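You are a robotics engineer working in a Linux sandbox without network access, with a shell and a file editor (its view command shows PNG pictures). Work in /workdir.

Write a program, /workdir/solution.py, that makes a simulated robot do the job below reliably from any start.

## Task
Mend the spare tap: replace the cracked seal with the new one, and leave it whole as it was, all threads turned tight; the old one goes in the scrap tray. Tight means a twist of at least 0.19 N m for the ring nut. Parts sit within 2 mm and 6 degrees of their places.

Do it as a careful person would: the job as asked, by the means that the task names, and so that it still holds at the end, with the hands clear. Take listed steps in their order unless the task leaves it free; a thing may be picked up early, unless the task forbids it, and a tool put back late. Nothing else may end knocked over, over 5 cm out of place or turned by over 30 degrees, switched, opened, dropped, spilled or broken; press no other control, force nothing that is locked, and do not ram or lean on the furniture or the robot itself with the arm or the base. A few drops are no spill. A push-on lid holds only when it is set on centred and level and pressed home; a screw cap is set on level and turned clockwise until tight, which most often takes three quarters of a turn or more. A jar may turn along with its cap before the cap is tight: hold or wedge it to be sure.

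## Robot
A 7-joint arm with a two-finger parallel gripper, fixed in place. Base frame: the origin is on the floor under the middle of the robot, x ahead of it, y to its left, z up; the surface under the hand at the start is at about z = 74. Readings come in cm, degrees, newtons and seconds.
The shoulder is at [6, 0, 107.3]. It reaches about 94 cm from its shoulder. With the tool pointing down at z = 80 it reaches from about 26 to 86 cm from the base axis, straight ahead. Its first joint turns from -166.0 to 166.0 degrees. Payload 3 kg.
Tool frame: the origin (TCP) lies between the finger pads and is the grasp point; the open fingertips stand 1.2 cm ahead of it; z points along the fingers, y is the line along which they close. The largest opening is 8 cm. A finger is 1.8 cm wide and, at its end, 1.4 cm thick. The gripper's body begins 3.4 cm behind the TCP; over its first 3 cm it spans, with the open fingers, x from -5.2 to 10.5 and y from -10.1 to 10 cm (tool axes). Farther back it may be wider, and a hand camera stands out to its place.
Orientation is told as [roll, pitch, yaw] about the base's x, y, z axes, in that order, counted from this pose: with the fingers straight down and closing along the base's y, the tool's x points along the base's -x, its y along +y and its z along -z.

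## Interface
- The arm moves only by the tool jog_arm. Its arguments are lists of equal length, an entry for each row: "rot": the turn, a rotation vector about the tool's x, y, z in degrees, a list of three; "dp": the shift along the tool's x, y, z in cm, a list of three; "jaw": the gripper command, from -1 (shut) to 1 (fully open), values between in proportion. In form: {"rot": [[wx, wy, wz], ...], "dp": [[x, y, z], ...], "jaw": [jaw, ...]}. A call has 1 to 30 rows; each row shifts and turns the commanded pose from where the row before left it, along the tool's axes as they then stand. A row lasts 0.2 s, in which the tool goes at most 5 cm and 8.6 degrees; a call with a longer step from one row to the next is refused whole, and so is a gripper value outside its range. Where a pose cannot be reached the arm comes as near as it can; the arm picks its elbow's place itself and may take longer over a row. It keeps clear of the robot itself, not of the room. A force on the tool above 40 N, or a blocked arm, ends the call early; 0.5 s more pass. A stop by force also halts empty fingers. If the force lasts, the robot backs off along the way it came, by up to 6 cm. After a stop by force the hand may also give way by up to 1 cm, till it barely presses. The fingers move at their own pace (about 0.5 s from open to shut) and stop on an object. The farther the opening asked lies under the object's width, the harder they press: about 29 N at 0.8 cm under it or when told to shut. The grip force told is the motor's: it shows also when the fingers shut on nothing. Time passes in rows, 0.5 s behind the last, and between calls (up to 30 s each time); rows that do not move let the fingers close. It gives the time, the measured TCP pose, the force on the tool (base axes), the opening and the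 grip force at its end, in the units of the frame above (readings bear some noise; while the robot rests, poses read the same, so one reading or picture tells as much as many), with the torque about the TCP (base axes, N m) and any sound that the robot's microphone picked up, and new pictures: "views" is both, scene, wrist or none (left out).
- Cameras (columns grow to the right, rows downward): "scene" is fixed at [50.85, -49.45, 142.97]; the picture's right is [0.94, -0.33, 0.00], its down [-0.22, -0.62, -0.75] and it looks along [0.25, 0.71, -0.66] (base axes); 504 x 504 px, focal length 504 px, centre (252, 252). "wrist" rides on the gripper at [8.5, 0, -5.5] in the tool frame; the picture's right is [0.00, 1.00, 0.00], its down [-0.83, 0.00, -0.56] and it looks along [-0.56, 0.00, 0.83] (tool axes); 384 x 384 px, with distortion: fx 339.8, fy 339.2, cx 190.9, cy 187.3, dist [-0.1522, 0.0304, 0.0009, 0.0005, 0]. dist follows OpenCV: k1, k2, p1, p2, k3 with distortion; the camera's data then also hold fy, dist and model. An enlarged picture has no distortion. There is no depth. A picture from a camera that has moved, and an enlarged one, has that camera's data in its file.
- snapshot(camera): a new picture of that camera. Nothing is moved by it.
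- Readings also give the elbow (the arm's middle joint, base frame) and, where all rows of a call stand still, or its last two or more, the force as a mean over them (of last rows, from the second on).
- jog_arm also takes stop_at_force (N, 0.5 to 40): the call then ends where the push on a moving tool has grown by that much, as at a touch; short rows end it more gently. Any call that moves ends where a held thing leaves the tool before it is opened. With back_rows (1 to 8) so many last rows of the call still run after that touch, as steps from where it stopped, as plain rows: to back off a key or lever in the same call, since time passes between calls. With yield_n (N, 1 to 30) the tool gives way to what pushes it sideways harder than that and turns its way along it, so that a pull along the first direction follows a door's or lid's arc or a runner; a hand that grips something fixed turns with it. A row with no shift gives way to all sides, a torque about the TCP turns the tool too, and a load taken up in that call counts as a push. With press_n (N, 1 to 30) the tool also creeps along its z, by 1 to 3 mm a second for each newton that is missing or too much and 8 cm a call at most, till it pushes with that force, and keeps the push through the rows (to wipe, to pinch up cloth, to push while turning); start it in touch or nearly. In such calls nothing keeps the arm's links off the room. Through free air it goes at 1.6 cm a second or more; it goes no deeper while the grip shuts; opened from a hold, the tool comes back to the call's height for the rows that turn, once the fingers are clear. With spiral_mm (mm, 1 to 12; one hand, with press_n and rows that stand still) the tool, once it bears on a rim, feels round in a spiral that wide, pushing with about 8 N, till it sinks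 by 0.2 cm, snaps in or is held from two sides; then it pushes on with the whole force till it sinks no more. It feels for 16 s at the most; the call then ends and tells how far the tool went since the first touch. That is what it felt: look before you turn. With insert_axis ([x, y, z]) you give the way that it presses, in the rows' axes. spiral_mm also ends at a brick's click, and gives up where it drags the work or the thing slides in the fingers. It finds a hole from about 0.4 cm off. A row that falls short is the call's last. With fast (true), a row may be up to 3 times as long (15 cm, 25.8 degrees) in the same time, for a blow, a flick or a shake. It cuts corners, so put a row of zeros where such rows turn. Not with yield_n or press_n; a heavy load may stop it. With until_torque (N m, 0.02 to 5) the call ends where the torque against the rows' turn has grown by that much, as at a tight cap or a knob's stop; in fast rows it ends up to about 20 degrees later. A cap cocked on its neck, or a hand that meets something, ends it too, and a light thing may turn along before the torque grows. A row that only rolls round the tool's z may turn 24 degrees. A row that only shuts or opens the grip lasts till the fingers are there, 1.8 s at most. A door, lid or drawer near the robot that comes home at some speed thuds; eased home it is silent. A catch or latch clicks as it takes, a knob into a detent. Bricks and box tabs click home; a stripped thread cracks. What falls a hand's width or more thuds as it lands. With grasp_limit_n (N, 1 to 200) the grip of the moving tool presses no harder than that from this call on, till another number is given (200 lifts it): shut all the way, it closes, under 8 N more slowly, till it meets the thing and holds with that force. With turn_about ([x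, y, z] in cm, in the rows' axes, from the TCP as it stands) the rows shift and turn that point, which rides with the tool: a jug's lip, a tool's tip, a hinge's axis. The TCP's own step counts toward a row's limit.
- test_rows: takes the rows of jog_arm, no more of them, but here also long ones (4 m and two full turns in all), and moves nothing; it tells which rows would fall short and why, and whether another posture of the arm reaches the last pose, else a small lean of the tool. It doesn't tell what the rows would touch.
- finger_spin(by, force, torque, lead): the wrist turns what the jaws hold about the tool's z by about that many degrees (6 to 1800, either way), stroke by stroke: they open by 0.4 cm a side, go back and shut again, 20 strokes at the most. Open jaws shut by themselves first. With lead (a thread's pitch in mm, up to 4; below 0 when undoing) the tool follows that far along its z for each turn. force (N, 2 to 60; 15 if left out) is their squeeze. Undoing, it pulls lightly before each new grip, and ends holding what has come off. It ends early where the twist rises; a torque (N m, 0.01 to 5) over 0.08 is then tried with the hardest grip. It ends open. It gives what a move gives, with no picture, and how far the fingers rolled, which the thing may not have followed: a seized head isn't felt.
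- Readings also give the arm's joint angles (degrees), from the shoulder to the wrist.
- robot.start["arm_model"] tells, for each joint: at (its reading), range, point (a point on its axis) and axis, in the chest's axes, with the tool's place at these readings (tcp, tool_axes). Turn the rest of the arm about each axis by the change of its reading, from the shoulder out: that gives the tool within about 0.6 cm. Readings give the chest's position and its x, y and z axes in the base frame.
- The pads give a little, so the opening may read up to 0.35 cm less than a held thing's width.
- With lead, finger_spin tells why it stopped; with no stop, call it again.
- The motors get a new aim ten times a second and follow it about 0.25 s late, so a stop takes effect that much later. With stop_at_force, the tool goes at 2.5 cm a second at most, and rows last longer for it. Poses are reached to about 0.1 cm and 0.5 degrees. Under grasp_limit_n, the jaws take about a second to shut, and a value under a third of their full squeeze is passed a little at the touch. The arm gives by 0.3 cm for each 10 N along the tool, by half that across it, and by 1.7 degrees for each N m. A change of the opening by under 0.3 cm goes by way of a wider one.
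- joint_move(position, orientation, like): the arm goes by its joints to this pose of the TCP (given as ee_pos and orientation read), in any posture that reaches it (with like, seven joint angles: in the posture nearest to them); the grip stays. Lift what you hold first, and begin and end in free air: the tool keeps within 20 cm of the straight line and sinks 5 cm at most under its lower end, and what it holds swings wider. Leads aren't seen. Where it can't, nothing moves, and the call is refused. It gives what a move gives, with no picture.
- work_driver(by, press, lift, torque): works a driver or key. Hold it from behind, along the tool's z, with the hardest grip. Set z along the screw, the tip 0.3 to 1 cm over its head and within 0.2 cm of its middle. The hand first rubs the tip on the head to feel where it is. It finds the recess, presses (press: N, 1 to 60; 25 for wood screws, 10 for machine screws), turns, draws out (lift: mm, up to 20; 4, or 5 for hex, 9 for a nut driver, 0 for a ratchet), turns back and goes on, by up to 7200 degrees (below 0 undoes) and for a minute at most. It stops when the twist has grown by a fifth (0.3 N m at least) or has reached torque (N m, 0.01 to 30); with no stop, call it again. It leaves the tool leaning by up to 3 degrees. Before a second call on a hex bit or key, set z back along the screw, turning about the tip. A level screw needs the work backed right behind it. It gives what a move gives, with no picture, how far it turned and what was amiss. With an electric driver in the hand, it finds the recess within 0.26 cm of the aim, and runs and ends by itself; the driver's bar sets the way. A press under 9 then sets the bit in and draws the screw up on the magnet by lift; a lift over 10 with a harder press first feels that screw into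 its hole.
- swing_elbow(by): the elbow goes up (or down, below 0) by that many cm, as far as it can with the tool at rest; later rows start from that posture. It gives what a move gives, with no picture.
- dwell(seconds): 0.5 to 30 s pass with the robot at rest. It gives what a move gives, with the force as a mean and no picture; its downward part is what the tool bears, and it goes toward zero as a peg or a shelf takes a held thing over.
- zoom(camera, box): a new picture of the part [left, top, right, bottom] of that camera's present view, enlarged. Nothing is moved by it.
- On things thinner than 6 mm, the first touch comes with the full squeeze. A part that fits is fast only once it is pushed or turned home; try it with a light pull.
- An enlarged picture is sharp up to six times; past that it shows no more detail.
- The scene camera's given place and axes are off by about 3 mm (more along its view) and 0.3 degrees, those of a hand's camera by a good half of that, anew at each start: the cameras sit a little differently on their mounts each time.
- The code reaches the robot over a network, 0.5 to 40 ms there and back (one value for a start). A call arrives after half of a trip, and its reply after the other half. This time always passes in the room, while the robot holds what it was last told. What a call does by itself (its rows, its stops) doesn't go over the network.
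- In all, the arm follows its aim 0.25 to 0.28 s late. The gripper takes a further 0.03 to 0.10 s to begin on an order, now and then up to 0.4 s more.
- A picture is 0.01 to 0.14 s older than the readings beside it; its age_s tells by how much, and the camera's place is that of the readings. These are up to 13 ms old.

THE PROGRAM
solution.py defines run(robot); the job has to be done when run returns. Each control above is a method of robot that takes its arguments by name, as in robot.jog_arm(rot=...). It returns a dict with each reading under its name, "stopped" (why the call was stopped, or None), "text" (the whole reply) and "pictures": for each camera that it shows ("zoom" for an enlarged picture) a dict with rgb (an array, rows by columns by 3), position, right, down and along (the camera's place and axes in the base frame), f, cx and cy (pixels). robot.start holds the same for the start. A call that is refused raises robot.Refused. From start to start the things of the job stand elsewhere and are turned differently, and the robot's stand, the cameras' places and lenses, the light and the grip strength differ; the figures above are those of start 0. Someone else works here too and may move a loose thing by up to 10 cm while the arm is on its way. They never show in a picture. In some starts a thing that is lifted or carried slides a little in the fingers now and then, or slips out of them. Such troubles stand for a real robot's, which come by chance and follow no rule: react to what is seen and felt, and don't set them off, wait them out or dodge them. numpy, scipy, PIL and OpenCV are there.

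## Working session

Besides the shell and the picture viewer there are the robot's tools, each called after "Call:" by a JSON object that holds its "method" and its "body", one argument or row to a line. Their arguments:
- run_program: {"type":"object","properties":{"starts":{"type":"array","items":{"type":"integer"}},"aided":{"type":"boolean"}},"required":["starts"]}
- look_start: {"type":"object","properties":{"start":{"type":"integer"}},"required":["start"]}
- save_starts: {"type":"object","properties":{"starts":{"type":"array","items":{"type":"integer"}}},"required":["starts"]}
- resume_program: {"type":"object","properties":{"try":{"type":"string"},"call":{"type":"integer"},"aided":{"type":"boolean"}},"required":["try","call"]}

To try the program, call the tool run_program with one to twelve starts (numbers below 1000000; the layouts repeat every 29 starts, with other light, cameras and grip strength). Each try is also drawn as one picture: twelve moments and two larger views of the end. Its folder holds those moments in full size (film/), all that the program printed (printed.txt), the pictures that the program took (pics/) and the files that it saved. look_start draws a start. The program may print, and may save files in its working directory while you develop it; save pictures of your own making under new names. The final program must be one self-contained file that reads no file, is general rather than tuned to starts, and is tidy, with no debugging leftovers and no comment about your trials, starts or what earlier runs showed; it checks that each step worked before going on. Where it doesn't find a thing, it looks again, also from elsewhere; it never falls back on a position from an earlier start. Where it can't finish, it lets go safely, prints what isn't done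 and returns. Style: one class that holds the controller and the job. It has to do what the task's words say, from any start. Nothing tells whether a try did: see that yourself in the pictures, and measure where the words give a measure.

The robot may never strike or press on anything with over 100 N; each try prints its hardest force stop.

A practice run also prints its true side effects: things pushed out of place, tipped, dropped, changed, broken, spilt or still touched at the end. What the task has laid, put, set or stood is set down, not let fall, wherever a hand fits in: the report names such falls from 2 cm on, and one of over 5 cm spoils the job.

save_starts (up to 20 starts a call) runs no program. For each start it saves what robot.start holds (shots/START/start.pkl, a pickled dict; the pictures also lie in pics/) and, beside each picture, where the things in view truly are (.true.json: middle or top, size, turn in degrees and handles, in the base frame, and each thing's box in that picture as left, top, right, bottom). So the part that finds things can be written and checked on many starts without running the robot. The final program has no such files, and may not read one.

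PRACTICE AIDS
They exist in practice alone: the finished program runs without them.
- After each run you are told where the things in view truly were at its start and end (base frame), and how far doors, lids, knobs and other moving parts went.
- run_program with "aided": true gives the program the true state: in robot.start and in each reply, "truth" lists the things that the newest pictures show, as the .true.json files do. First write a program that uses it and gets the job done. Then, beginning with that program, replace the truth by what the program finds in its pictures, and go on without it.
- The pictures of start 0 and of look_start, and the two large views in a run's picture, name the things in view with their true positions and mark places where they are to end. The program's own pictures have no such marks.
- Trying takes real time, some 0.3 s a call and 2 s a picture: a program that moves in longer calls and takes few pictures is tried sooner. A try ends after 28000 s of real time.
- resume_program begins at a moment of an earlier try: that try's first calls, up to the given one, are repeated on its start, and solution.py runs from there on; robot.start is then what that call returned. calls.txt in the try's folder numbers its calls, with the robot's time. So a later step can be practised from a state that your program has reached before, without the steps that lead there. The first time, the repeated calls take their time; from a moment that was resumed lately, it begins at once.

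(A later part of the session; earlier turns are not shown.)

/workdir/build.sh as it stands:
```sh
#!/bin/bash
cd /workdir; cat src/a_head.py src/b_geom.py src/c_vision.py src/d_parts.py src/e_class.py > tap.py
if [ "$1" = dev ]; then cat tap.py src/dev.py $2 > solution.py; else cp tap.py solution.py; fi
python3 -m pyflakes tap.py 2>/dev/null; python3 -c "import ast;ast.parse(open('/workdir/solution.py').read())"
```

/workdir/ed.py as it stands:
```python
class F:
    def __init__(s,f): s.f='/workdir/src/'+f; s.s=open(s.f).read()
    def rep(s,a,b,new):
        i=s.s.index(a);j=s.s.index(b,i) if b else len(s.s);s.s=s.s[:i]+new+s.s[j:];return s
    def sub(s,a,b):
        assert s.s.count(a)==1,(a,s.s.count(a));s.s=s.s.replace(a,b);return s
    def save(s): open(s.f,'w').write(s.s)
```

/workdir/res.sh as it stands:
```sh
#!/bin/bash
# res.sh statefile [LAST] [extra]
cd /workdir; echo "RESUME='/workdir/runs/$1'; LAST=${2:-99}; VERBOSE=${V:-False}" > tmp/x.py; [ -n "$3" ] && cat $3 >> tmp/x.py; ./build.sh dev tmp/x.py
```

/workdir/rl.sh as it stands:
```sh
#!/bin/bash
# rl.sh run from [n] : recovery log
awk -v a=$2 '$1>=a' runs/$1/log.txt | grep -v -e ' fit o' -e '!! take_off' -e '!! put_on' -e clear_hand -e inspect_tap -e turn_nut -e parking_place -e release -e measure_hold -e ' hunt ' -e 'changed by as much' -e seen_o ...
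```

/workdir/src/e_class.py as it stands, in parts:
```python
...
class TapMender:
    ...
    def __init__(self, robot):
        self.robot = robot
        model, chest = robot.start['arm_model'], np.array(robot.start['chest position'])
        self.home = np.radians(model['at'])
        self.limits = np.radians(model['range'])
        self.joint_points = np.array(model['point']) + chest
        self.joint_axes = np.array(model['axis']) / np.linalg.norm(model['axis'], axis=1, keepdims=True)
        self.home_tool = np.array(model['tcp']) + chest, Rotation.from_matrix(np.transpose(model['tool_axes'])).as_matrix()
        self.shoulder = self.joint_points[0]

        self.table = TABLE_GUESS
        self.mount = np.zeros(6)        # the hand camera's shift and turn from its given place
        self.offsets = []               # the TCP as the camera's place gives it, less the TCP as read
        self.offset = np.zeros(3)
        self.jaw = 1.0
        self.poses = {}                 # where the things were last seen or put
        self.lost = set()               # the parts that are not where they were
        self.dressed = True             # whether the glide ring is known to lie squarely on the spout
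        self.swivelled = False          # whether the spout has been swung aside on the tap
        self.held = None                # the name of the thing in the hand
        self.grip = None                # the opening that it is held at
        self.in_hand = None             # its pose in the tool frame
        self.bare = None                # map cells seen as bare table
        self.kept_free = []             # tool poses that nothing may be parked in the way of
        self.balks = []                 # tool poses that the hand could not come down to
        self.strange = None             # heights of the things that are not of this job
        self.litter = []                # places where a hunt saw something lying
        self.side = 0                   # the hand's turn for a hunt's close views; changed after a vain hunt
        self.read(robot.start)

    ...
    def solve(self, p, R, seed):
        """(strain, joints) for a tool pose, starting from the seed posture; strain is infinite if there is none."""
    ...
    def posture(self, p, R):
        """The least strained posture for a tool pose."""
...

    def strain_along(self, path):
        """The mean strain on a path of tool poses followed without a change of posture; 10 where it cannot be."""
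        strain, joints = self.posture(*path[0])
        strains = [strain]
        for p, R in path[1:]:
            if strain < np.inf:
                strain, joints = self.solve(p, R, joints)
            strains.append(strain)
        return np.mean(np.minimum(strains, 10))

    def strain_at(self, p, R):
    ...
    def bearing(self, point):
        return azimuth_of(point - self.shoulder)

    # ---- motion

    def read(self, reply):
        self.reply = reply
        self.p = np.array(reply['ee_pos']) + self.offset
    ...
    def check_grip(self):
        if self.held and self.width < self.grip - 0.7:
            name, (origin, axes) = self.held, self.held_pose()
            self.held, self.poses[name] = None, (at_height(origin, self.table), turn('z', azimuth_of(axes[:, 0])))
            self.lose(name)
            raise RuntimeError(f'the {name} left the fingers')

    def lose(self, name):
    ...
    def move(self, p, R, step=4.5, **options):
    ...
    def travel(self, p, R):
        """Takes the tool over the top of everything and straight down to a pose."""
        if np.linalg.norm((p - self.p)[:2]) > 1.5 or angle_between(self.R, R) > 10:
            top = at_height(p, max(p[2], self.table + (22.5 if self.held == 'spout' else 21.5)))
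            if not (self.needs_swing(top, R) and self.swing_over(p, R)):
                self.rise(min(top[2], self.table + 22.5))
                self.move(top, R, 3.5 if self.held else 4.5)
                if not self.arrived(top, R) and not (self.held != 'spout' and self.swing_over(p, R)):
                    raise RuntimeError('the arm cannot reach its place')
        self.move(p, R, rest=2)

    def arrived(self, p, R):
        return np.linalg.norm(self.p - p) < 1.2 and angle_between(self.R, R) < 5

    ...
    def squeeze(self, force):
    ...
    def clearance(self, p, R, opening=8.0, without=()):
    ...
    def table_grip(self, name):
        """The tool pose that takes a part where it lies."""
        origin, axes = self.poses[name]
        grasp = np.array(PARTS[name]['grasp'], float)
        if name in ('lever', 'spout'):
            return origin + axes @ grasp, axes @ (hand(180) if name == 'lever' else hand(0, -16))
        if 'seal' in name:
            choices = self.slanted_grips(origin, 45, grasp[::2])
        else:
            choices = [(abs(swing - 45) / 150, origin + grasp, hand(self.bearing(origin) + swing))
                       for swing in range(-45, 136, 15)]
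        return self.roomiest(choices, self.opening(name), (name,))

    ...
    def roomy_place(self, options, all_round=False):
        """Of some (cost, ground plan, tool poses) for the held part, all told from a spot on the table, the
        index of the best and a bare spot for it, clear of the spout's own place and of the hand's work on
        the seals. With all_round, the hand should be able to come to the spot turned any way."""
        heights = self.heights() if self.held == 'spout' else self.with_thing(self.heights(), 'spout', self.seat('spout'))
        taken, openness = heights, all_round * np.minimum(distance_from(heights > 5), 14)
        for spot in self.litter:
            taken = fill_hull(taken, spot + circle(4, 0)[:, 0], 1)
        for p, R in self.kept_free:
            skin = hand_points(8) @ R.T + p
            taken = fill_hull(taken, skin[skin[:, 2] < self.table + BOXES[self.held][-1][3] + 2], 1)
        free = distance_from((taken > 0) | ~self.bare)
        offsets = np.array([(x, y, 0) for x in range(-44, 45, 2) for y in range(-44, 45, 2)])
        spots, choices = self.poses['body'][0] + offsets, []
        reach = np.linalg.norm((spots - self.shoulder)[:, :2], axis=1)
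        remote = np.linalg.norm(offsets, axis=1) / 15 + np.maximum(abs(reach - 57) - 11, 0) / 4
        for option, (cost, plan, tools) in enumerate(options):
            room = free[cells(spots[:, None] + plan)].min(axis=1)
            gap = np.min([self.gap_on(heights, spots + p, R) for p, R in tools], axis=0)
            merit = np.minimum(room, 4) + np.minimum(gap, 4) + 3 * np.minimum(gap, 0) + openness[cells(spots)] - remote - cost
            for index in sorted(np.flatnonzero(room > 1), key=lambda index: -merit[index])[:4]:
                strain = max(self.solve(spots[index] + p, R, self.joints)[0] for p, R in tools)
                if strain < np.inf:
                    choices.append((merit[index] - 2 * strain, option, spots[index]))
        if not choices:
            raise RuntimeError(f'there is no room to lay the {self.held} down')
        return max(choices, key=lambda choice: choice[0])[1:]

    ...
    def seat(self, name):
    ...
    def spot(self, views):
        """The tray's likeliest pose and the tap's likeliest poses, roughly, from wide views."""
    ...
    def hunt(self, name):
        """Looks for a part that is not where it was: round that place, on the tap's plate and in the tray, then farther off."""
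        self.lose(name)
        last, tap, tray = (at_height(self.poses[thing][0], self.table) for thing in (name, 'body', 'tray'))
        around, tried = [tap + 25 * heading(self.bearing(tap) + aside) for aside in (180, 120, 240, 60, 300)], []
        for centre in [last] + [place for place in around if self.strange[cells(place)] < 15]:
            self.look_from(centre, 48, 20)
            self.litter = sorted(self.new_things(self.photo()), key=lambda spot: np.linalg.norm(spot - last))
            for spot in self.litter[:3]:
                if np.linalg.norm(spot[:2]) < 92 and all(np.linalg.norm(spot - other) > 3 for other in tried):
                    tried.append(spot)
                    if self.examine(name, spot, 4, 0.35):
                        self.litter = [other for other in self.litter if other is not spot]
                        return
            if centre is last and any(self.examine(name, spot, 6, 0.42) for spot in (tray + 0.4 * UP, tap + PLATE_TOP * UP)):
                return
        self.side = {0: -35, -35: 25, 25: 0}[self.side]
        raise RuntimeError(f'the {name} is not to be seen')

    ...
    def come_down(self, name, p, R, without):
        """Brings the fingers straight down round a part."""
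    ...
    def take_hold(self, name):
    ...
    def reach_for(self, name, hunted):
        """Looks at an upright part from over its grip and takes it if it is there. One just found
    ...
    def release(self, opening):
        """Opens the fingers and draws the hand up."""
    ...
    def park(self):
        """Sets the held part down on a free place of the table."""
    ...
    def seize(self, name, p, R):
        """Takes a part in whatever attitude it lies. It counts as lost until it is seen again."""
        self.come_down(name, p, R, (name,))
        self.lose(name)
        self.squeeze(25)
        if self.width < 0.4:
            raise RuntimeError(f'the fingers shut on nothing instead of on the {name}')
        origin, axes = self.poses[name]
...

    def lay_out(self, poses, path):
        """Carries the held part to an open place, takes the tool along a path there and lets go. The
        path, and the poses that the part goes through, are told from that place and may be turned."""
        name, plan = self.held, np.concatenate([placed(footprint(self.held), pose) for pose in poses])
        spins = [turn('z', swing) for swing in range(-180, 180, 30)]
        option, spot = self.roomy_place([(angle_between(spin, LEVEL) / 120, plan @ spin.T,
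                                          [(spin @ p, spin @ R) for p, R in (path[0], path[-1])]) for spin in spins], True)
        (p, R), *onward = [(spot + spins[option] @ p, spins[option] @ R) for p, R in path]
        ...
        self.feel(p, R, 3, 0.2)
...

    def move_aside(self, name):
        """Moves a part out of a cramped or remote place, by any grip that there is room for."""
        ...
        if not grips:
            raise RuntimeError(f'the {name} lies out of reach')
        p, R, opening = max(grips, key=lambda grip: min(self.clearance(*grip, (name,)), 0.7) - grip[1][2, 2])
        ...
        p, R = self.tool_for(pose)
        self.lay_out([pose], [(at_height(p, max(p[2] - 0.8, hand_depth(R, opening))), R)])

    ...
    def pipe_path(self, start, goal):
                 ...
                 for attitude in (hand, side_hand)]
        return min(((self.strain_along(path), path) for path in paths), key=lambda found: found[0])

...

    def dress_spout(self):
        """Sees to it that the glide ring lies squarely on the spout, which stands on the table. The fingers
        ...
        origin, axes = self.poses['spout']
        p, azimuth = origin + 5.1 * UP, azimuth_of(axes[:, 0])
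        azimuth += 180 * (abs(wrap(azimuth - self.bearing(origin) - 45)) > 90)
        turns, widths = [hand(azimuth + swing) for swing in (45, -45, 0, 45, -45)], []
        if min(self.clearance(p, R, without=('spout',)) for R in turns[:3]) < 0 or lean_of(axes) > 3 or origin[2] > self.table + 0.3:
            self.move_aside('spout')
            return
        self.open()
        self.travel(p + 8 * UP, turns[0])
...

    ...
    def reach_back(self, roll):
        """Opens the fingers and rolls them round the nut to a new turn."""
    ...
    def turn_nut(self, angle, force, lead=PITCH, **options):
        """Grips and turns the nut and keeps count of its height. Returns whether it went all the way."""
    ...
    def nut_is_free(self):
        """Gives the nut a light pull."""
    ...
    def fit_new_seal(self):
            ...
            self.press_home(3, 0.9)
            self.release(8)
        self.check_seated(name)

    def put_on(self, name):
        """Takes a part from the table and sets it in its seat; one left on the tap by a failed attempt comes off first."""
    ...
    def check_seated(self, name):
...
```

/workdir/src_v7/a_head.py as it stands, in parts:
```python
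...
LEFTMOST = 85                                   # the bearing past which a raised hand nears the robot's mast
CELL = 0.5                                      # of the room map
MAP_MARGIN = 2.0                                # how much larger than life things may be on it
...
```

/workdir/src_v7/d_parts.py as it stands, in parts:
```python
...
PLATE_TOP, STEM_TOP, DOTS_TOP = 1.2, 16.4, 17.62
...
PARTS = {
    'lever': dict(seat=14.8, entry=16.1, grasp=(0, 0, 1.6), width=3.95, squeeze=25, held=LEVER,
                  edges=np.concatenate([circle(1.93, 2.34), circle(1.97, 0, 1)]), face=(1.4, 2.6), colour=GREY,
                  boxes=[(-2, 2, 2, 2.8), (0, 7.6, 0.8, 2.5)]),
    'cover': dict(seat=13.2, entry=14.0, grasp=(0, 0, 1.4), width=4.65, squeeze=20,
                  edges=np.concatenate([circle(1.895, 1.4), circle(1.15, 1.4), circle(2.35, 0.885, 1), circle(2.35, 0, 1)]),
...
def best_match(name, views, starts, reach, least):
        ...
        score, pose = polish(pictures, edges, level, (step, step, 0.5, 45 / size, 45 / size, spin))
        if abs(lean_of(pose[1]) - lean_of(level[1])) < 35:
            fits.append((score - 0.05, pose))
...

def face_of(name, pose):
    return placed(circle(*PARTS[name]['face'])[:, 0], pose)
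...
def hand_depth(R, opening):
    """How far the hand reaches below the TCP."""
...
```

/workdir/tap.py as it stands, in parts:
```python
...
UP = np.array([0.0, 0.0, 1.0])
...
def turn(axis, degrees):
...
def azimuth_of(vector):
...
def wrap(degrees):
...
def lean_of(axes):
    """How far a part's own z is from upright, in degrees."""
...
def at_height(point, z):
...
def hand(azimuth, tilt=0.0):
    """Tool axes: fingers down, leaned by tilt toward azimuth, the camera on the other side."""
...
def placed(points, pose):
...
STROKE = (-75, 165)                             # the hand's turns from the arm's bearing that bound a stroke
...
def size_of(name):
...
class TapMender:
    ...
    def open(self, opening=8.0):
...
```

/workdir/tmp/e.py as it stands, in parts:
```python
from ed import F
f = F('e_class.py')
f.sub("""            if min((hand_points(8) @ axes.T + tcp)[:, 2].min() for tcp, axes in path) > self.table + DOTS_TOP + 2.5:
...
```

View /workdir/tmp/b.png

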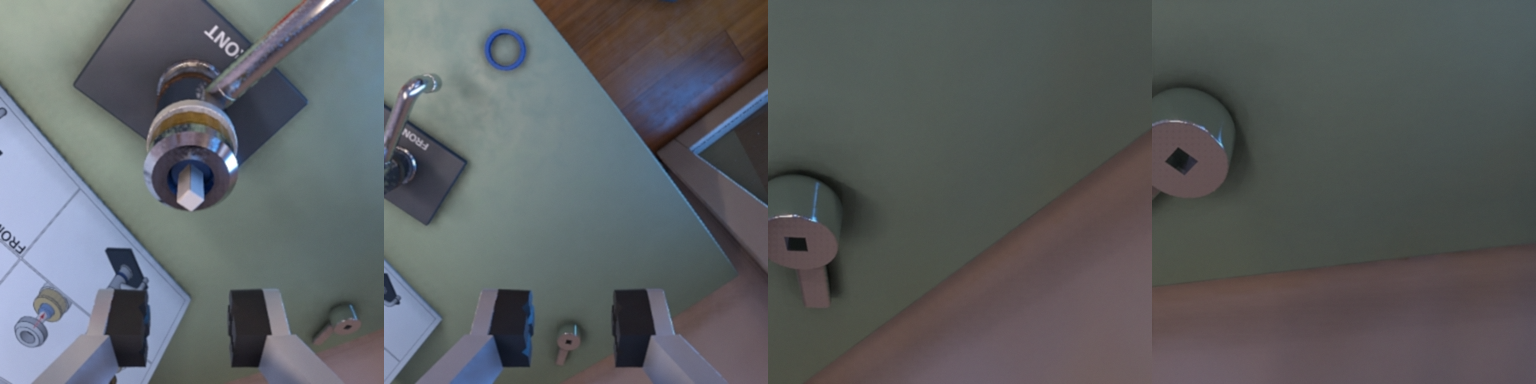

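```bash
cd /workdir && PYTHONPATH=.:$PYTHONPATH python3 - <<'E'
from ed import F
f=F('e_class.py')
f.sub('''    def strain_along(self, path):
        """The mean strain on a path of tool poses followed without a change of posture; 10 where it cannot be."""
        strain, joints = self.posture(*path[0])
        strains = [strain]
        for p, R in path[1:]:
            if strain < np.inf:
                strain, joints = self.solve(p, R, joints)
            strains.append(strain)
        return np.mean(np.minimum(strains, 10))
''','''    def strains_along(self, path, joints):
        """The strains on a path of tool poses followed from a posture; 10 from where it cannot be."""
        strain, strains = 0, []
        for p, R in path:
            if strain < np.inf:
                strain, joints = self.solve(p, R, joints)
            strains.append(strain)
        return np.minimum(strains, 10)
''')
f.sub('''        return min(((self.strain_along(path), path) for path in paths), key=lambda found: found[0])''',
'''        strains = [self.strains_along(path, self.posture(*path[0])[1]).mean() for path in paths]
        return min(strains), paths[np.argmin(strains)]''')
f.sub('''                self.move(top, R, 3.5 if self.held else 4.5)
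''','''                for leg in self.legs_to(top, R) if self.held == 'spout' else [(top, R)]:
                    self.move(*leg, 3.5 if self.held else 4.5)
''')
f.sub('''    def arrived(self, p, R):''','''    def legs_to(self, p, R):
        """The legs of a straight move, which turns the long way round if the short way brings the wrist to its end."""
        angle = wrap(azimuth_of(R[:, 1]) - azimuth_of(self.R[:, 1]))
        short, long = ([(p + left * (self.p - p), turn('z', -left * whole) @ R) for left in (0.75, 0.5, 0.25, 0)]
                       for whole in (angle, angle - np.copysign(360, angle)))
        gain = self.strains_along(short, self.joints)[-1] - self.strains_along(long, self.joints)[-1]
        return long if gain > 0.6 else [(p, R)]

    def arrived(self, p, R):''')
f.sub('''            for index in sorted(np.flatnonzero(room > 1), key=lambda index: -merit[index])[:4]:''',
'''            stretch = np.max([self.distance(spots + p) for p, _ in tools], axis=0)
            for index in sorted(np.flatnonzero((room > 1) & (stretch < EASY_REACH)), key=lambda index: -merit[index])[:4]:''')
f.sub('''        reach = np.linalg.norm((spots - self.shoulder)[:, :2], axis=1)
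        remote = np.linalg.norm(offsets, axis=1) / 15 + np.maximum(abs(reach - 57) - 11, 0) / 4
''','''        remote = np.linalg.norm(offsets, axis=1) / 15 + np.maximum(abs(self.distance(spots) - 57) - 11, 0) / 4
''')
f.sub('''        return azimuth_of(point - self.shoulder)
''','''        return azimuth_of(point - self.shoulder)

    def distance(self, points):
        """How far points are from the shoulder, seen from above."""
        return np.linalg.norm((points - self.shoulder)[..., :2], axis=-1)
''')
f.sub("if np.linalg.norm(spot[:2]) < 92 and all(","if self.distance(spot) < FULL_REACH + size_of(name) / 2 and all(")
f.sub('''            raise RuntimeError(f'the {name} lies out of reach')''','''            self.lose(name)
            raise RuntimeError(f'the {name} lies out of reach')''')
f.sub('''        self.held = None
        for stroke in range(16):
            self.reach_back(STROKE[0])
            if not self.turn_nut(STROKE[0] - STROKE[1], 200 if stroke < 2 else 15):
                raise RuntimeError(f"the hand was stopped while undoing the nut ({self.reply['stopped']})")
            if self.poses['nut'][0][2] > self.seat('nut')[0][2] + 0.98 and self.nut_is_free():
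                self.take_hold('nut')
                return
''','''        """Undoes the nut until it comes away, with the hardest grip only while it may be tight."""
        self.held = None
        for stroke in range(17):
            risen = self.poses['nut'][0][2] - self.seat('nut')[0][2]
            if risen > (0.98 if stroke else 0.7) and self.nut_is_free():
                self.take_hold('nut')
                return
            self.reach_back(STROKE[0])
            if not self.turn_nut(STROKE[0] - STROKE[1], 200 if stroke < 2 and risen < 0.5 else 15):
                raise RuntimeError(f"the hand was stopped while undoing the nut ({self.reply['stopped']})")
''')
f.save()
F('a_head.py').sub('''CELL = 0.5 ''','''EASY_REACH, FULL_REACH = 79, 90                 # from the shoulder to the table, with the hand upright and leaned
CELL = 0.5 ''').save()
E
grep -n "strain_along" src/*.py; awk 'length>130' src/*.py | wc -l; awk 'length>135' src/*.py
./res.sh 063_start3000/st04_130.pkl 4
```

```text
21
    return [placed([(x, y, z) for x in (start - margin, end + margin) for y in (-half - margin, half + margin) for z in (0, top)], pose)
    L('fit o%03d v%s' % (_S['k'], v.get('id')), len(edges), out[0], 'az %.1f lean %.1f share %.2f' % (azimuth_of(out[1][:, 0]), lean_of(out[1]), share))
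            im = cv2.resize(v['rgb'], None, fx=1.5, fy=1.5, interpolation=cv2.INTER_CUBIC); px, n, sh = outline_pixels(v, SHAPES[name], out)
NAMES = {'lever': 'tap lever', 'cover': 'cover ring', 'nut': 'ring nut', 'spout': 'tap spout', 'glide ring': 'glide ring', 'old seal': 'cracked seal', 'new seal': 'new seal', 'body': 'tap body', 'tray': 'scrap'}
            d = _pk.load(open(RESUME, 'rb')); new = robot.start; robot = Counter(robot); robot.start = d.pop('start'); robot.n = d.pop('ncall')
        d = {k: v for k, v in s.__dict__.items() if k not in ('robot', 'calibration')}; d.update(first=i, ncall=s.robot.n, start=s.robot.start)
        _pk.dump(dict(v, tcp=s.p, R=s.R, poses=dict(s.poses), held=s.held, in_hand=s.in_hand, table=s.table, truth=dict(s.truth), mount=s.mount), open('v%03d.pkl' % _S['n'], 'wb'))
        return '' if not x else 'TRUE %s yaw %s tilt %s %s' % (x.get('centre', x.get('top')), x['yaw'], x.get('tilt'), x.get('foot_top_z', ''))
        if m is not None: L(name, m, '[%.1fs]' % (_tm.process_time() - t0) if _tm.process_time() - t0 > 1.5 and name not in ('take_off', 'put_on') else '')
    calibrate=lambda s, r: 'mount %s table %.2f offset %s body %s %s' % (s.mount, s.table, s.offset, _P(s.poses['body']), s.tr('body')),
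    grasp=lambda s, r, n, p, R, w: '%s err %s F %s %s q %s clear %.1f' % (n, s.p - p, s.reply['contact_force'], _H(s), _Q(s), s.clearance(p, R, s.opening(n), w)),
    turn_nut=lambda s, r, a, f, **k: '%.0f z %.2f tcp %s F %s T %s q3 %d' % (a, s.poses['nut'][0][2], s.p, s.reply['contact_force'], s.reply['torque'][2], _Q(s)[2]),
    swing_over=lambda s, r, *a: None if r else 'FAILED', swing=lambda s, r, p, R, q: None if r else 'REFUSED %s' % np.degrees(q).round(), clear_mast=lambda s, r: '%s %s' % (s.p, _Q(s)), release=lambda s, r, *a: '%s %s' % (r, s.poses[r][0]),
    swivel=lambda s, r, g: '%.0f now %.1f %s q %s' % (g, s.angle_on_tap(s.poses['spout'][1][:, 0]), s.tr('spout'), _Q(s)), swivel_from=lambda s, r, n: r,
    turn_over=lambda s, r, n: n, topple=lambda s, r, n: n, move_aside=lambda s, r, n: n, lay_out=lambda s, r, *a: '%s' % s.p, fetch_glide_ring=lambda s, r: '',
    dress_spout=lambda s, r: '%s %s' % (s.dressed, s.tr('glide ring')), squeeze=lambda s, r, f: '%s w %.2f' % (f, s.width) if VERBOSE else None,
    take_off=lambda s, r, n: n + ' =====', put_on=lambda s, r, n: n + ' =====', scrap_old_seal=lambda s, r: '=====', fit_new_seal=lambda s, r: '=====', clear_hand=lambda s, r: s.save(_S['i']) or '',
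```

Call:
{"method": "resume_program", "body": {
  "try": "063_start3000",
  "call": 130,
  "aided": true
}}

```text
start 3000: the program ran to its end; ended at 312 s after 72 calls; force stops 0; side effects: none; picture: runs/064_start3000/film.png
truly, at the start (base frame, cm): tap body middle [71.4, 12.5, 82.2], turned -97.0 degrees; new seal middle [50.0, -1.1, 74.5], turned -116.0 degrees; tap spout middle [65.3, 13.3, 82.7], turned -97.0 degrees; glide ring middle [71.4, 12.5, 85.0], turned -97.0 degrees; cover ring middle [71.4, 12.5, 87.9], turned -97.0 degrees; tap lever middle [68.7, 12.8, 90.0], turned -97.0 degrees; ring nut middle [71.4, 12.5, 86.4], turned -97.0 degrees; cracked seal middle [71.4, 12.5, 79.0], turned -97.0 degrees; scrap top [68.2, -9.1, 74.4], turned -118.0 degrees
truly, at the end (base frame, cm): tap body middle [71.3, 12.5, 82.2], turned -88.0 degrees; new seal middle [50.0, -1.1, 74.5], turned -116.0 degrees; tap spout middle [65.2, 12.3, 82.6], turned -88.0 degrees; glide ring middle [71.3, 12.5, 85.1], turned -88.0 degrees; cover ring middle [51.5, 24.5, 74.7], turned -77.0 degrees; tap lever middle [62.7, 30.8, 75.4], turned -97.0 degrees; ring nut middle [51.3, 36.5, 74.8], turned -102.0 degrees; cracked seal middle [71.4, 12.5, 79.0], turned -89.0 degrees; scrap top [68.2, -9.1, 74.4], turned -118.0 degrees
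Trying to take off the nut: the nut left the fingers
The tap is whole again with its new seal, and the old seal lies in the tray.
```

```bash
cd /workdir && grep -v ' fit o' runs/064_start3000/log.txt | sed -E 's/  +/ /g' | cut -c1-150 | head -50
```

```text
 209.8 inspect_tap [71.36 12.42 74. ] az 172.7 TRUE [71.4, 12.5, 82.2] yaw -97.0 tilt 0 [74.0, 90.4] 
 209.8 seen_on_tap nut True [71.37 12.46 86.38] az 172.7 dz 0.87 TRUE [71.4, 12.5, 87.3] yaw 144.0 tilt 0 [86.4, 88.1] 
 216.2 grasp nut err [0.05 0.04 0.03] F [1.9, 1.6, 0.1] [0.05 0. 1.88] pitch 0.3 w 4.68 q [9, 33, 2, 100, -2, 47, -44] clear 9.3 
 220.9 give_way True [71.42 12.5 88.26] F [-0.59, 0.26, 2.29] 
 222.6 STOP [71.42 12.5 88.26] [-1.8, 0.6, -0.3] [-0.01, 0.0, 0.01] 4.68 stopped in row 6: the force on the tool changed by as much as was aske
 223.3 nut_is_free False 
 229.8 turn_nut -240 z 86.48 tcp [71.39 12.44 88.4 ] F [2.0, 1.1, 1.4] T -0.1 q3 24 
 237.7 turn_nut -240 z 86.58 tcp [71.39 12.43 88.48] F [2.4, -1.2, 0.4] T -0.19 q3 24 
 242.3 give_way True [71.39 12.42 88.48] F [0.17, -0.59, -0.18] 
 243.8 STOP [71.44 12.45 88.52] [2.2, 0.0, -0.7] [-0.02, -0.05, -0.03] 4.68 stopped in row 5: the force on the tool changed by as much as was aske
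 244.6 nut_is_free False 
 252.2 turn_nut -240 z 86.68 tcp [71.24 12.45 88.48] F [-5.0, -0.7, 1.0] T -0.01 q3 26 
 257.4 give_way True [71.24 12.44 88.48] F [-0.69, 0.06, -0.28] 
 259.5 nut_is_free True 
 262.3 STOP [71.27 12.42 93.22] [0.1, -0.3, 0.3] [0.0, -0.01, 0.01] 0.73 stopped in row 8: the held thing left the tool; the commanded pose is 
 262.3 !! take_off RuntimeError('the nut left the fingers')
 264.2 clear_hand 
 269.5 inspect_tap [71.25 12.4 74. ] az -179.0 TRUE [71.3, 12.5, 82.2] yaw -88.0 tilt 0 [74.0, 90.4] 
 269.5 seen_on_tap nut True [71.27 12.43 86.39] az -179.0 dz 0.88 TRUE [71.3, 12.5, 87.3] yaw 35.0 tilt 0 [86.4, 88.1] 
 276.7 grasp nut err [-0.02 0.02 -0.02] F [-0.4, 0.9, -0.8] [-0. -0. 1.83] pitch 0.2 w 4.68 q [10, 33, 1, 100, -1, 46, -44] clear 9.3 
 278.7 give_way False [71.25 12.45 88.21] F [0.1, 0.21, -0.06] 
 280.1 STOP [71.25 12.45 88.19] [-0.6, 0.0, -0.4] [-0.04, -0.02, 0.0] 4.68 stopped in row 4: the force on the tool changed by as much as was aske
 280.9 nut_is_free False 
 287.7 turn_nut -240 z 86.49 tcp [71.24 12.44 88.3 ] F [-0.5, 0.3, -0.5] T 0.0 q3 24 
 290.1 give_way False [71.25 12.46 88.26] F [0.01, -0.22, -0.56] 
 292.3 nut_is_free True 
 294.6 parking_place ('[51.25 36.4 74. ] az 156.1', 'clear 4.2') 
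 301.6 measure_hold nut {} [-0.02 -0.02 1.78] pitch 0.2 w 4.59 -> [51.17 36.17 80.09] TRUE [51.3, 36.2, 80.9] yaw -102.0 tilt 0 [80.1, 81.8] 
 306.9 STOP [51.26 36.43 75.78] [-0.6, 0.1, 0.1] [0.02, -0.01, 0.0] 4.59 stopped in row 9: the force on the tool changed by as much as was aske
 309.8 release nut [51.26 36.46 74.01] 
 309.8 confirm nut True [51.23 36.44 74. ] az 156.1 TRUE [51.3, 36.5, 74.8] yaw -102.0 tilt 0 [74.0, 75.7] 
 309.8 take_off nut ===== 
 312.4 clear_hand 
```

```bash
cd /workdir && cat > tmp/p3000.py <<'E'
def PATCH(s):
    T=s.table; P=lambda x,y,a,z=0:(np.array([x,y,T+z]),turn('z',a))
    s.first=8
    s.poses.update({'lever':P(65.4,30.5,173),'cover':P(51.4,24.6,-167),'nut':P(49.4,36.5,156),'old seal':P(67.9,-8.6,0,.4),'new seal':s.seat('new seal'),'spout':P(62,-22,150)})
    s.lose('spout')
E
./res.sh 063_start3000/st02_34.pkl 8 tmp/p3000.py
```

```text
(no output)
```

Call:
{"method": "resume_program", "body": {
  "try": "062_start3000",
  "call": 283,
  "aided": true
}}

```text
start 3000: the program ran to its end; ended at 579 s after 69 calls; force stops 0; side effects: none; picture: runs/065_start3000/film.png
truly, at the start (base frame, cm): tap body middle [71.4, 12.5, 82.2], turned -97.0 degrees; new seal middle [50.0, -1.1, 74.5], turned -116.0 degrees; tap spout middle [65.3, 13.3, 82.7], turned -97.0 degrees; glide ring middle [71.4, 12.5, 85.0], turned -97.0 degrees; cover ring middle [71.4, 12.5, 87.9], turned -97.0 degrees; tap lever middle [68.7, 12.8, 90.0], turned -97.0 degrees; ring nut middle [71.4, 12.5, 86.4], turned -97.0 degrees; cracked seal middle [71.4, 12.5, 79.0], turned -97.0 degrees; scrap top [68.2, -9.1, 74.4], turned -118.0 degrees
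truly, at the end (base frame, cm): tap body middle [71.4, 12.5, 82.2], turned -97.0 degrees; new seal middle [71.5, 12.5, 79.0], turned -105.0 degrees; tap spout middle [65.3, 13.3, 82.6], turned -97.0 degrees; glide ring middle [71.4, 12.5, 85.1], turned -97.0 degrees; cover ring middle [51.4, 24.6, 74.7], turned -77.0 degrees; tap lever middle [62.7, 30.8, 75.4], turned -97.0 degrees; ring nut middle [49.4, 36.5, 74.8], turned 142.0 degrees; cracked seal middle [67.9, -8.6, 74.9], turned -102.0 degrees; scrap top [68.2, -9.2, 74.4], turned -118.0 degrees; leaflet middle [95.8, 4.7, 87.3], turned -100.0 degrees; scrap tray middle [68.2, -9.2, 75.2], turned -118.0 degrees
The tap is whole again with its new seal, and the old seal lies in the tray.
```

```bash
cd /workdir && ./rl.sh 065_start3000 0 40; cat > tmp/p3002.py <<'E'
def PATCH(s):
    T=s.table; P=lambda x,y,a,z=0:(np.array([x,y,T+z]),turn('z',a))
    s.first=8
    s.poses.update({'lever':P(68.5,20.7,-146),'cover':P(40.6,36.8,154),'nut':P(40.5,62.6,156),'old seal':P(64.3,36.4,0,.4),'new seal':s.seat('new seal'),'spout':P(82,20,-149)})
    s.lose('spout')
E
./res.sh 063_start3002/st02_34.pkl 8 tmp/p3002.py
```

```text
 456.6 new_things v1 [[53.0, -25.6, 74.0], [100.4, -22.5, 74.0]] 
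 463.8 match spout [2, 3] 0.50/0 0.26/90 0.28/90 o002
 463.8 examine spout [ 53.03 -25.61 74. ] True [ 55.11 -19.69 74. ] az -112.7 lean 0 TRUE [52.8, -25.3, 77.2] yaw -21.0 tilt 0 [74.0, 80.4] 
 516.5 dress_spout True TRUE [55.2, -19.6, 79.5] yaw -21.0 tilt 0 [79.0, 80.0] 
 526.0 confirm spout True [ 55.09 -19.66 74. ] az -111.5 TRUE [52.8, -25.3, 77.2] yaw -22.0 tilt 0 [74.0, 80.4] 
 565.4 lower_onto_tap [71.34 12.45 79.88] F [1.0, -1.3, -1.5] q [-2, 29, 12, 121, -47, 16, -122] 
 568.4 press_home [71.37 12.48 79.57] F [-1.0, -1.6, 0.0] 
 576.7 put_on spout ===== 
```

Call:
{"method": "resume_program", "body": {
  "try": "062_start3002",
  "call": 256,
  "aided": true
}}

```text
start 3002: the program ran to its end; ended at 801 s after 187 calls; force stops 0; side effects: none; picture: runs/066_start3002/film.png
truly, at the start (base frame, cm): tap body middle [56.5, 54.7, 82.2], turned -56.0 degrees; new seal middle [52.5, 30.8, 74.5], turned 140.0 degrees; tap spout middle [51.4, 51.2, 82.7], turned -56.0 degrees; glide ring middle [56.4, 54.6, 85.0], turned -56.0 degrees; cover ring middle [56.5, 54.7, 87.9], turned -56.0 degrees; tap lever middle [54.2, 53.1, 90.0], turned -56.0 degrees; ring nut middle [56.5, 54.7, 86.4], turned -56.0 degrees; cracked seal middle [56.5, 54.7, 79.0], turned -56.0 degrees; scrap top [64.7, 36.2, 74.4], turned -89.0 degrees; soap bottle middle [50.0, 11.0, 79.4], turned -90.0 degrees; pump collar middle [41.0, 8.0, 75.4], turned -90.0 degrees; pump head middle [41.1, -1.5, 75.1], turned -90.0 degrees; sponge fin middle [57.2, -0.5, 79.9], turned -90.0 degrees; pump barrel middle [64.0, -0.5, 81.4], turned -90.0 degrees; neck seal middle [49.0, 0.0, 74.4], turned -90.0 degrees; pump spring middle [58.0, 4.7, 76.7], turned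 -90.0 degrees
truly, at the end (base frame, cm): tap body middle [56.5, 54.7, 82.2], turned -56.0 degrees; new seal middle [56.5, 54.6, 79.0], turned 171.0 degrees; tap spout middle [82.5, 13.3, 77.2], turned 13.0 degrees; glide ring middle [40.4, 70.2, 74.5], turned -141.0 degrees; cover ring middle [40.6, 36.8, 74.7], turned -116.0 degrees; tap lever middle [70.4, 24.1, 75.4], turned -59.0 degrees; ring nut middle [40.5, 62.6, 74.8], turned 152.0 degrees; cracked seal middle [64.3, 36.4, 74.9], turned -70.0 degrees; scrap top [64.8, 36.2, 74.4], turned -89.0 degrees; pump barrel middle [64.0, -0.5, 81.4], turned -90.0 degrees; pump piston middle [64.0, 4.7, 77.5], turned -90.0 degrees; scrap tray middle [64.8, 36.2, 75.2], turned -89.0 degrees; pump spring middle [58.0, 4.7, 76.7], turned -90.0 degrees; parts rack middle [61.0, 2.0, 77.0], turned -90.0 degrees; sponge fin middle [57.2, -0.5, 79.9], turned -90.0 degrees; soap bottle middle [50.0, 11.0, 79.4], turned -90.0 degrees
Trying to put back the spout: the hand met something on its way down to the spout
Trying to put back the spout: the hand met something on its way down to the spout
Trying to put back the spout: the hand met something on its way down to the spout
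Trying to put back the spout: the hand met something on its way down to the spout
Trying to put back the spout: the fingers shut on nothing instead of on the spout
Not done: put back the spout
```

```bash
cd /workdir && ./rl.sh 066_start3002 0 50; ls runs/066_start3002/map*
```

```text
 394.1 new_things v1 [[59.4, 32.7, 74.0], [67.8, 28.8, 74.0], [79.0, 16.6, 74.0]] 
 400.2 match spout [2, 3] 0.49/0 0.29/90 0.30/90 o002
 400.2 examine spout [78.96 16.62 73.95] True [82.62 20.49 73.95] az -149.5 lean 0 TRUE [77.2, 17.2, 77.2] yaw -58.0 tilt 0 [74.0, 80.4] 
 422.7 seize spout w 4.91 tcp [82.64 20.44 78.15] F [-1.5, -0.1, 2.7] q [14, 72, 3, 45, -3, 63, -37] 
 440.9 lay_out [76.26 16.73 82.17] 
 440.9 move_aside spout 
 440.9 dress_spout False TRUE [76.9, 16.9, 79.5] yaw 62.0 tilt 0 [79.0, 80.0] 
 448.6 new_things v4 [[59.4, 32.5, 74.0], [65.0, -7.0, 74.0], [82.1, 12.5, 74.0]] 
 455.6 match spout [5, 6] 0.48/0 0.24/90 0.28/90 o004
 455.6 examine spout [82.12 12.46 73.95] True [76.56 16.53 73.95] az -29.9 lean 0 TRUE [81.9, 13.5, 77.2] yaw 61.0 tilt 0 [74.0, 80.4] 
 503.0 dress_spout True TRUE [76.7, 16.4, 79.5] yaw 61.0 tilt 0 [79.0, 80.0] 
 522.2 seize spout w 1.86 tcp [82.12 13.27 77.56] F [0.2, -0.7, -0.1] q [14, 65, -8, 60, 9, 56, 81] 
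 532.1 lay_out [81.97 13.51 81.54] 
 532.1 move_aside spout 
 537.1 new_things v7 [[59.5, 32.3, 74.0], [65.2, -7.0, 74.0], [73.7, 17.0, 74.0], [82.0, 13.7, 74.0]] 
 543.2 match spout [8, 9] 0.24/0 0.17/90 0.15/90 0.43/5 0.18/86 0.17/91 o006
 543.2 examine spout [73.66 17.01 73.95] True [73.75 17.91 69.88] az 36.2 lean 5 TRUE [81.9, 13.8, 77.2] yaw 15.0 tilt 0 [74.0, 80.4] 
 567.7 !! seize RuntimeError('the hand met something on its way down to the spout')
 567.7 !! move_aside RuntimeError('the hand met something on its way down to the spout')
 567.7 !! dress_spout RuntimeError('the hand met something on its way down to the spout')
 584.8 !! seize RuntimeError('the hand met something on its way down to the spout')
 584.8 !! move_aside RuntimeError('the hand met something on its way down to the spout')
 584.8 !! dress_spout RuntimeError('the hand met something on its way down to the spout')
 602.0 !! seize RuntimeError('the hand met something on its way down to the spout')
 602.0 !! move_aside RuntimeError('the hand met something on its way down to the spout')
 602.0 !! dress_spout RuntimeError('the hand met something on its way down to the spout')
 617.5 !! seize RuntimeError('the hand met something on its way down to the spout')
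 617.5 !! move_aside RuntimeError('the hand met something on its way down to the spout')
 617.5 !! dress_spout RuntimeError('the hand met something on its way down to the spout')
 643.9 seize spout w 5.03 tcp [73.7 17.6 75.35] F [0.8, -0.5, 0.0] q [15, 52, 0, 88, 0, 40, 24] 
 662.9 lay_out [40.28 70.53 83.13] 
 662.9 move_aside spout 
 662.9 dress_spout False TRUE [40.4, 70.2, 74.5] yaw -141.0 tilt 180 [74.0, 75.0] 
 668.1 new_things v10 [[40.5, 70.0, 74.0], [43.2, 99.8, 74.0], [54.5, 99.8, 74.0], [66.2, 95.8, 74.0]] 
 675.5 match spout [11, 12] 0.17/0 0.17/90 0.14/90 0.27/8 0.18/85 0.16/81 
 675.5 examine spout [40.5 70. 73.95] False [40.51 70.79 73.95] az 0.0 lean 0 TRUE [82.5, 13.3, 77.2] yaw 13.0 tilt 0 [74.0, 80.4] 
 691.2 match spout [13, 14] 0.29/0 0.32/90 0.29/90 0.37/7 0.32/90 0.31/99 
 691.2 examine spout [66. 37. 74.35] False [40.51 70.79 73.95] az 0.0 lean 0 TRUE [82.5, 13.3, 77.2] yaw 13.0 tilt 0 [74.0, 80.4] 
 707.9 match spout [15, 16] 0.18/0 0.23/90 0.21/90 0.20/7 0.24/95 0.20/91 
 707.9 examine spout [56.51 54.79 75.15] False [40.51 70.79 73.95] az 0.0 lean 0 TRUE [82.5, 13.3, 77.2] yaw 13.0 tilt 0 [74.0, 80.4] 
 721.3 new_things v17 [[40.5, 69.8, 74.0], [58.6, 33.2, 74.0], [72.5, 55.0, 74.0]] 
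 729.3 match spout [18, 19] 0.15/0 0.17/90 0.17/90 0.16/4 0.28/94 0.29/96 
 729.3 examine spout [72.54 54.98 73.95] False [40.51 70.79 73.95] az 0.0 lean 0 TRUE [82.5, 13.3, 77.2] yaw 13.0 tilt 0 [74.0, 80.4] 
 744.5 match spout [20, 21] 0.20/0 0.25/90 0.23/90 0.24/9 0.28/87 0.26/97 
 744.5 examine spout [58.57 33.22 73.95] False [40.51 70.79 73.95] az 0.0 lean 0 TRUE [82.5, 13.3, 77.2] yaw 13.0 tilt 0 [74.0, 80.4] 
 757.5 new_things v22 [[40.2, 70.0, 74.0], [61.3, 91.7, 74.0]] 
 760.4 new_things v23 [[50.0, 4.8, 74.0], [59.1, 32.3, 74.0], [72.0, 26.0, 74.0], [82.5, 18.8, 74.0], [95.7, 13.4, 74.0]] 
 767.1 match spout [24, 25] 0.36/0 0.20/90 0.30/90 0.41/5 0.23/81 0.33/85 o008
 767.1 examine spout [72. 26. 73.95] True [80.74 19.3 73.76] az 169.9 lean 5 TRUE [82.5, 13.3, 77.2] yaw 13.0 tilt 0 [74.0, 80.4] 
 798.2 !! seize RuntimeError('the fingers shut on nothing instead of on the spout')ls: cannot access 'runs/066_start3002/map*': No such file or directory
```

```bash
cd /workdir; ls runs/063_start3002/map*; grep parking_place runs/063_start3002/log.txt | cut -c1-120; python3 - <<'E'
from PIL import Image
import glob
fs=sorted(glob.glob('/workdir/runs/063_start3002/map*.png'))
im=Image.new('RGB',(1320,600))
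for i,f in enumerate([fs[0],fs[4]]):
    im.paste(Image.open(f).crop((10,0,250,200)).resize((660,550),Image.NEAREST),(660*i,0))
im.save('/workdir/tmp/b.png')
E
```

```text
runs/063_start3002/map016.png
runs/063_start3002/map018.png
runs/063_start3002/map022.png
runs/063_start3002/map026.png
runs/063_start3002/map031.png
  59.1   parking_place ('[68.51 20.79 73.95] az -145.6', 'clear 4.0') 
  89.8   parking_place ('[40.49 36.76 73.95] az 154.6', 'clear 4.7') 
 194.3   parking_place ('[40.49 62.73 73.95] az -167.6', 'clear 4.2') 
 231.2   parking_place ('[82.49 20.74 73.95] az -146.3', 'clear 3.8') 
```

View /workdir/tmp/b.png

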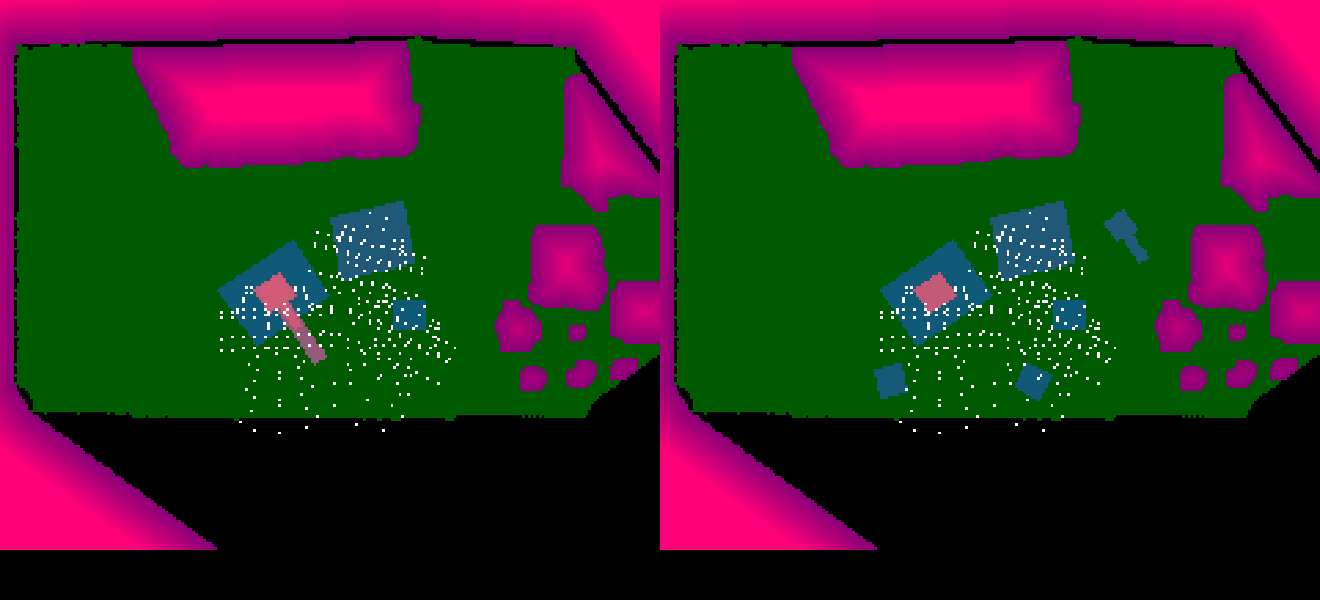

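```bash
cd /workdir && PYTHONPATH=.:$PYTHONPATH python3 - <<'E'
from ed import F
f=F('e_class.py')
f.sub('''        p, azimuth = origin + 5.1 * UP, azimuth_of(axes[:, 0])
        azimuth += 180 * (abs(wrap(azimuth - self.bearing(origin) - 45)) > 90)
        turns, widths = [hand(azimuth + swing) for swing in (45, -45, 0, 45, -45)], []
        if min(self.clearance(p, R, without=('spout',)) for R in turns[:3]) < 0 or lean_of(axes) > 3 or origin[2] > self.table + 0.3:
            self.move_aside('spout')
            return
''','''        if lean_of(axes) > 3 or origin[2] > self.table + 0.3:
            self.move_aside('spout')
            return
        p, widths = origin + 5.1 * UP, []
        turns = self.fan_round_spout(p)
        if not turns:
            self.reach_for('spout', True)
            if self.held:
                self.park()
            return
''')
f.sub('''    def dress_spout(self):''','''    def fan_round_spout(self, p):
        """Turns of the hand to and fro over the spout's sleeve, as wide apart as there is room for; or None."""
        azimuth = azimuth_of(self.poses['spout'][1][:, 0])
        for (middle, spread), side in product(((0, 45), (0, 30), (20, 30), (-20, 30)), (0, 180)):
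            turns = [hand(azimuth + side + middle + way * spread) for way in (1, -1, 0, 1, -1, 1)]
            if min(self.clearance(p, R, without=('spout',)) for R in turns[:3]) > 0 \\
                    and self.strains_along([(p, R) for R in turns[:2]], self.posture(p, turns[0])[1]).max() < 0.8:
                return turns

    def dress_spout(self):''')
f.sub('''        self.come_down(name, p, R, (name,))
        self.lose(name)
        self.squeeze(25)
''','''        self.lose(name)
        self.come_down(name, p, R, (name,))
        self.squeeze(max(25, PARTS[name]['squeeze']))
''')
f.sub('''    def lay_out(self, poses, path):
        """Carries the held part to an open place, takes the tool along a path there and lets go. The
        path, and the poses that the part goes through, are told from that place and may be turned."""''',
'''    def lay_out(self, poses, path, later=()):
        """Carries the held part to an open place, takes the tool along a path there and lets go. The path, the poses
        that the part goes through and the tool poses wanted later are told from that place and may be turned."""''')
f.sub('''        spins = [turn('z', swing) for swing in range(-180, 180, 30)]
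''','''        spins, tools = [turn('z', swing) for swing in range(-180, 180, 30)], (path[0], path[-1], *later)
''')
f.sub('''for p, R in (path[0], path[-1])]) for spin in spins], True)''','''for p, R in tools]) for spin in spins], True)''')
f.sub('''        self.lay_out([pose], [(at_height(p, max(p[2] - 0.8, hand_depth(R, opening))), R)])''',
'''        later = [handle_grip(name, pose)] if name in ('lever', 'spout') and lean_of(axes) < 45 else []
        self.lay_out([pose], [(at_height(p, max(p[2] - 0.8, hand_depth(R, opening))), R)], later)''')
f.sub('''            return origin + axes @ grasp, axes @ (hand(180) if name == 'lever' else hand(0, -16))''','''            return handle_grip(name, (origin, axes))''')
f.sub('''            self.release(8)
        self.check_seated(name)
''','''            self.release(8)
        self.check_seated(name)
        self.kept_free = []
''')
f.save()
d=F('d_parts.py')
d.sub('''def face_of(name, pose):''','''def handle_grip(name, pose):
    """The one tool pose that takes the lever, or the spout, where it stands."""
    return placed(PARTS[name]['grasp'], pose), pose[1] @ (hand(180) if name == 'lever' else hand(0, -16))


def face_of(name, pose):''')
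d.sub("if abs(lean_of(pose[1]) - lean_of(level[1])) < 35:","if abs(lean_of(pose[1]) - lean_of(level[1])) < 35 and pose[0][2] > level[0][2] - PLATE_TOP:")
d.sub('''    return [placed([(x, y, z) for x in (start - margin, end + margin) for y in (-half - margin, half + margin) for z in (0, top)], pose)''',
'''    return [placed(list(product((start - margin, end + margin), (-half - margin, half + margin), (0, top))), pose)''')
d.save()
E
echo "    s.kept_free=[]" >> tmp/p3002.py; ./res.sh 063_start3002/st02_34.pkl 8 tmp/p3002.py
```

```text
(no output)
```

Call:
{"method": "resume_program", "body": {
  "try": "062_start3002",
  "call": 256,
  "aided": true
}}

```text
start 3002: the program ran to its end; ended at 551 s after 95 calls; force stops 0; side effects: none; picture: runs/067_start3002/film.png
truly, at the start (base frame, cm): tap body middle [56.5, 54.7, 82.2], turned -56.0 degrees; new seal middle [52.5, 30.8, 74.5], turned 140.0 degrees; tap spout middle [51.4, 51.2, 82.7], turned -56.0 degrees; glide ring middle [56.4, 54.6, 85.0], turned -56.0 degrees; cover ring middle [56.5, 54.7, 87.9], turned -56.0 degrees; tap lever middle [54.2, 53.1, 90.0], turned -56.0 degrees; ring nut middle [56.5, 54.7, 86.4], turned -56.0 degrees; cracked seal middle [56.5, 54.7, 79.0], turned -56.0 degrees; scrap top [64.7, 36.2, 74.4], turned -89.0 degrees; soap bottle middle [50.0, 11.0, 79.4], turned -90.0 degrees; pump collar middle [41.0, 8.0, 75.4], turned -90.0 degrees; pump head middle [41.1, -1.5, 75.1], turned -90.0 degrees; sponge fin middle [57.2, -0.5, 79.9], turned -90.0 degrees; pump barrel middle [64.0, -0.5, 81.4], turned -90.0 degrees; neck seal middle [49.0, 0.0, 74.4], turned -90.0 degrees; pump spring middle [58.0, 4.7, 76.7], turned -90.0 degrees
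truly, at the end (base frame, cm): tap body middle [56.5, 54.7, 82.2], turned -56.0 degrees; new seal middle [56.5, 54.6, 79.0], turned 171.0 degrees; tap spout middle [51.3, 51.3, 82.7], turned -57.0 degrees; glide ring middle [56.4, 54.7, 85.0], turned -56.0 degrees; cover ring middle [40.6, 36.8, 74.7], turned -116.0 degrees; tap lever middle [66.2, 19.2, 75.4], turned -56.0 degrees; ring nut middle [40.5, 62.6, 74.8], turned 152.0 degrees; cracked seal middle [64.3, 36.4, 74.9], turned -70.0 degrees; scrap top [64.8, 36.2, 74.4], turned -89.0 degrees; scrap tray middle [64.8, 36.2, 75.2], turned -89.0 degrees; leaflet middle [90.4, 50.8, 87.3], turned -88.0 degrees
The tap is whole again with its new seal, and the old seal lies in the tray.
```

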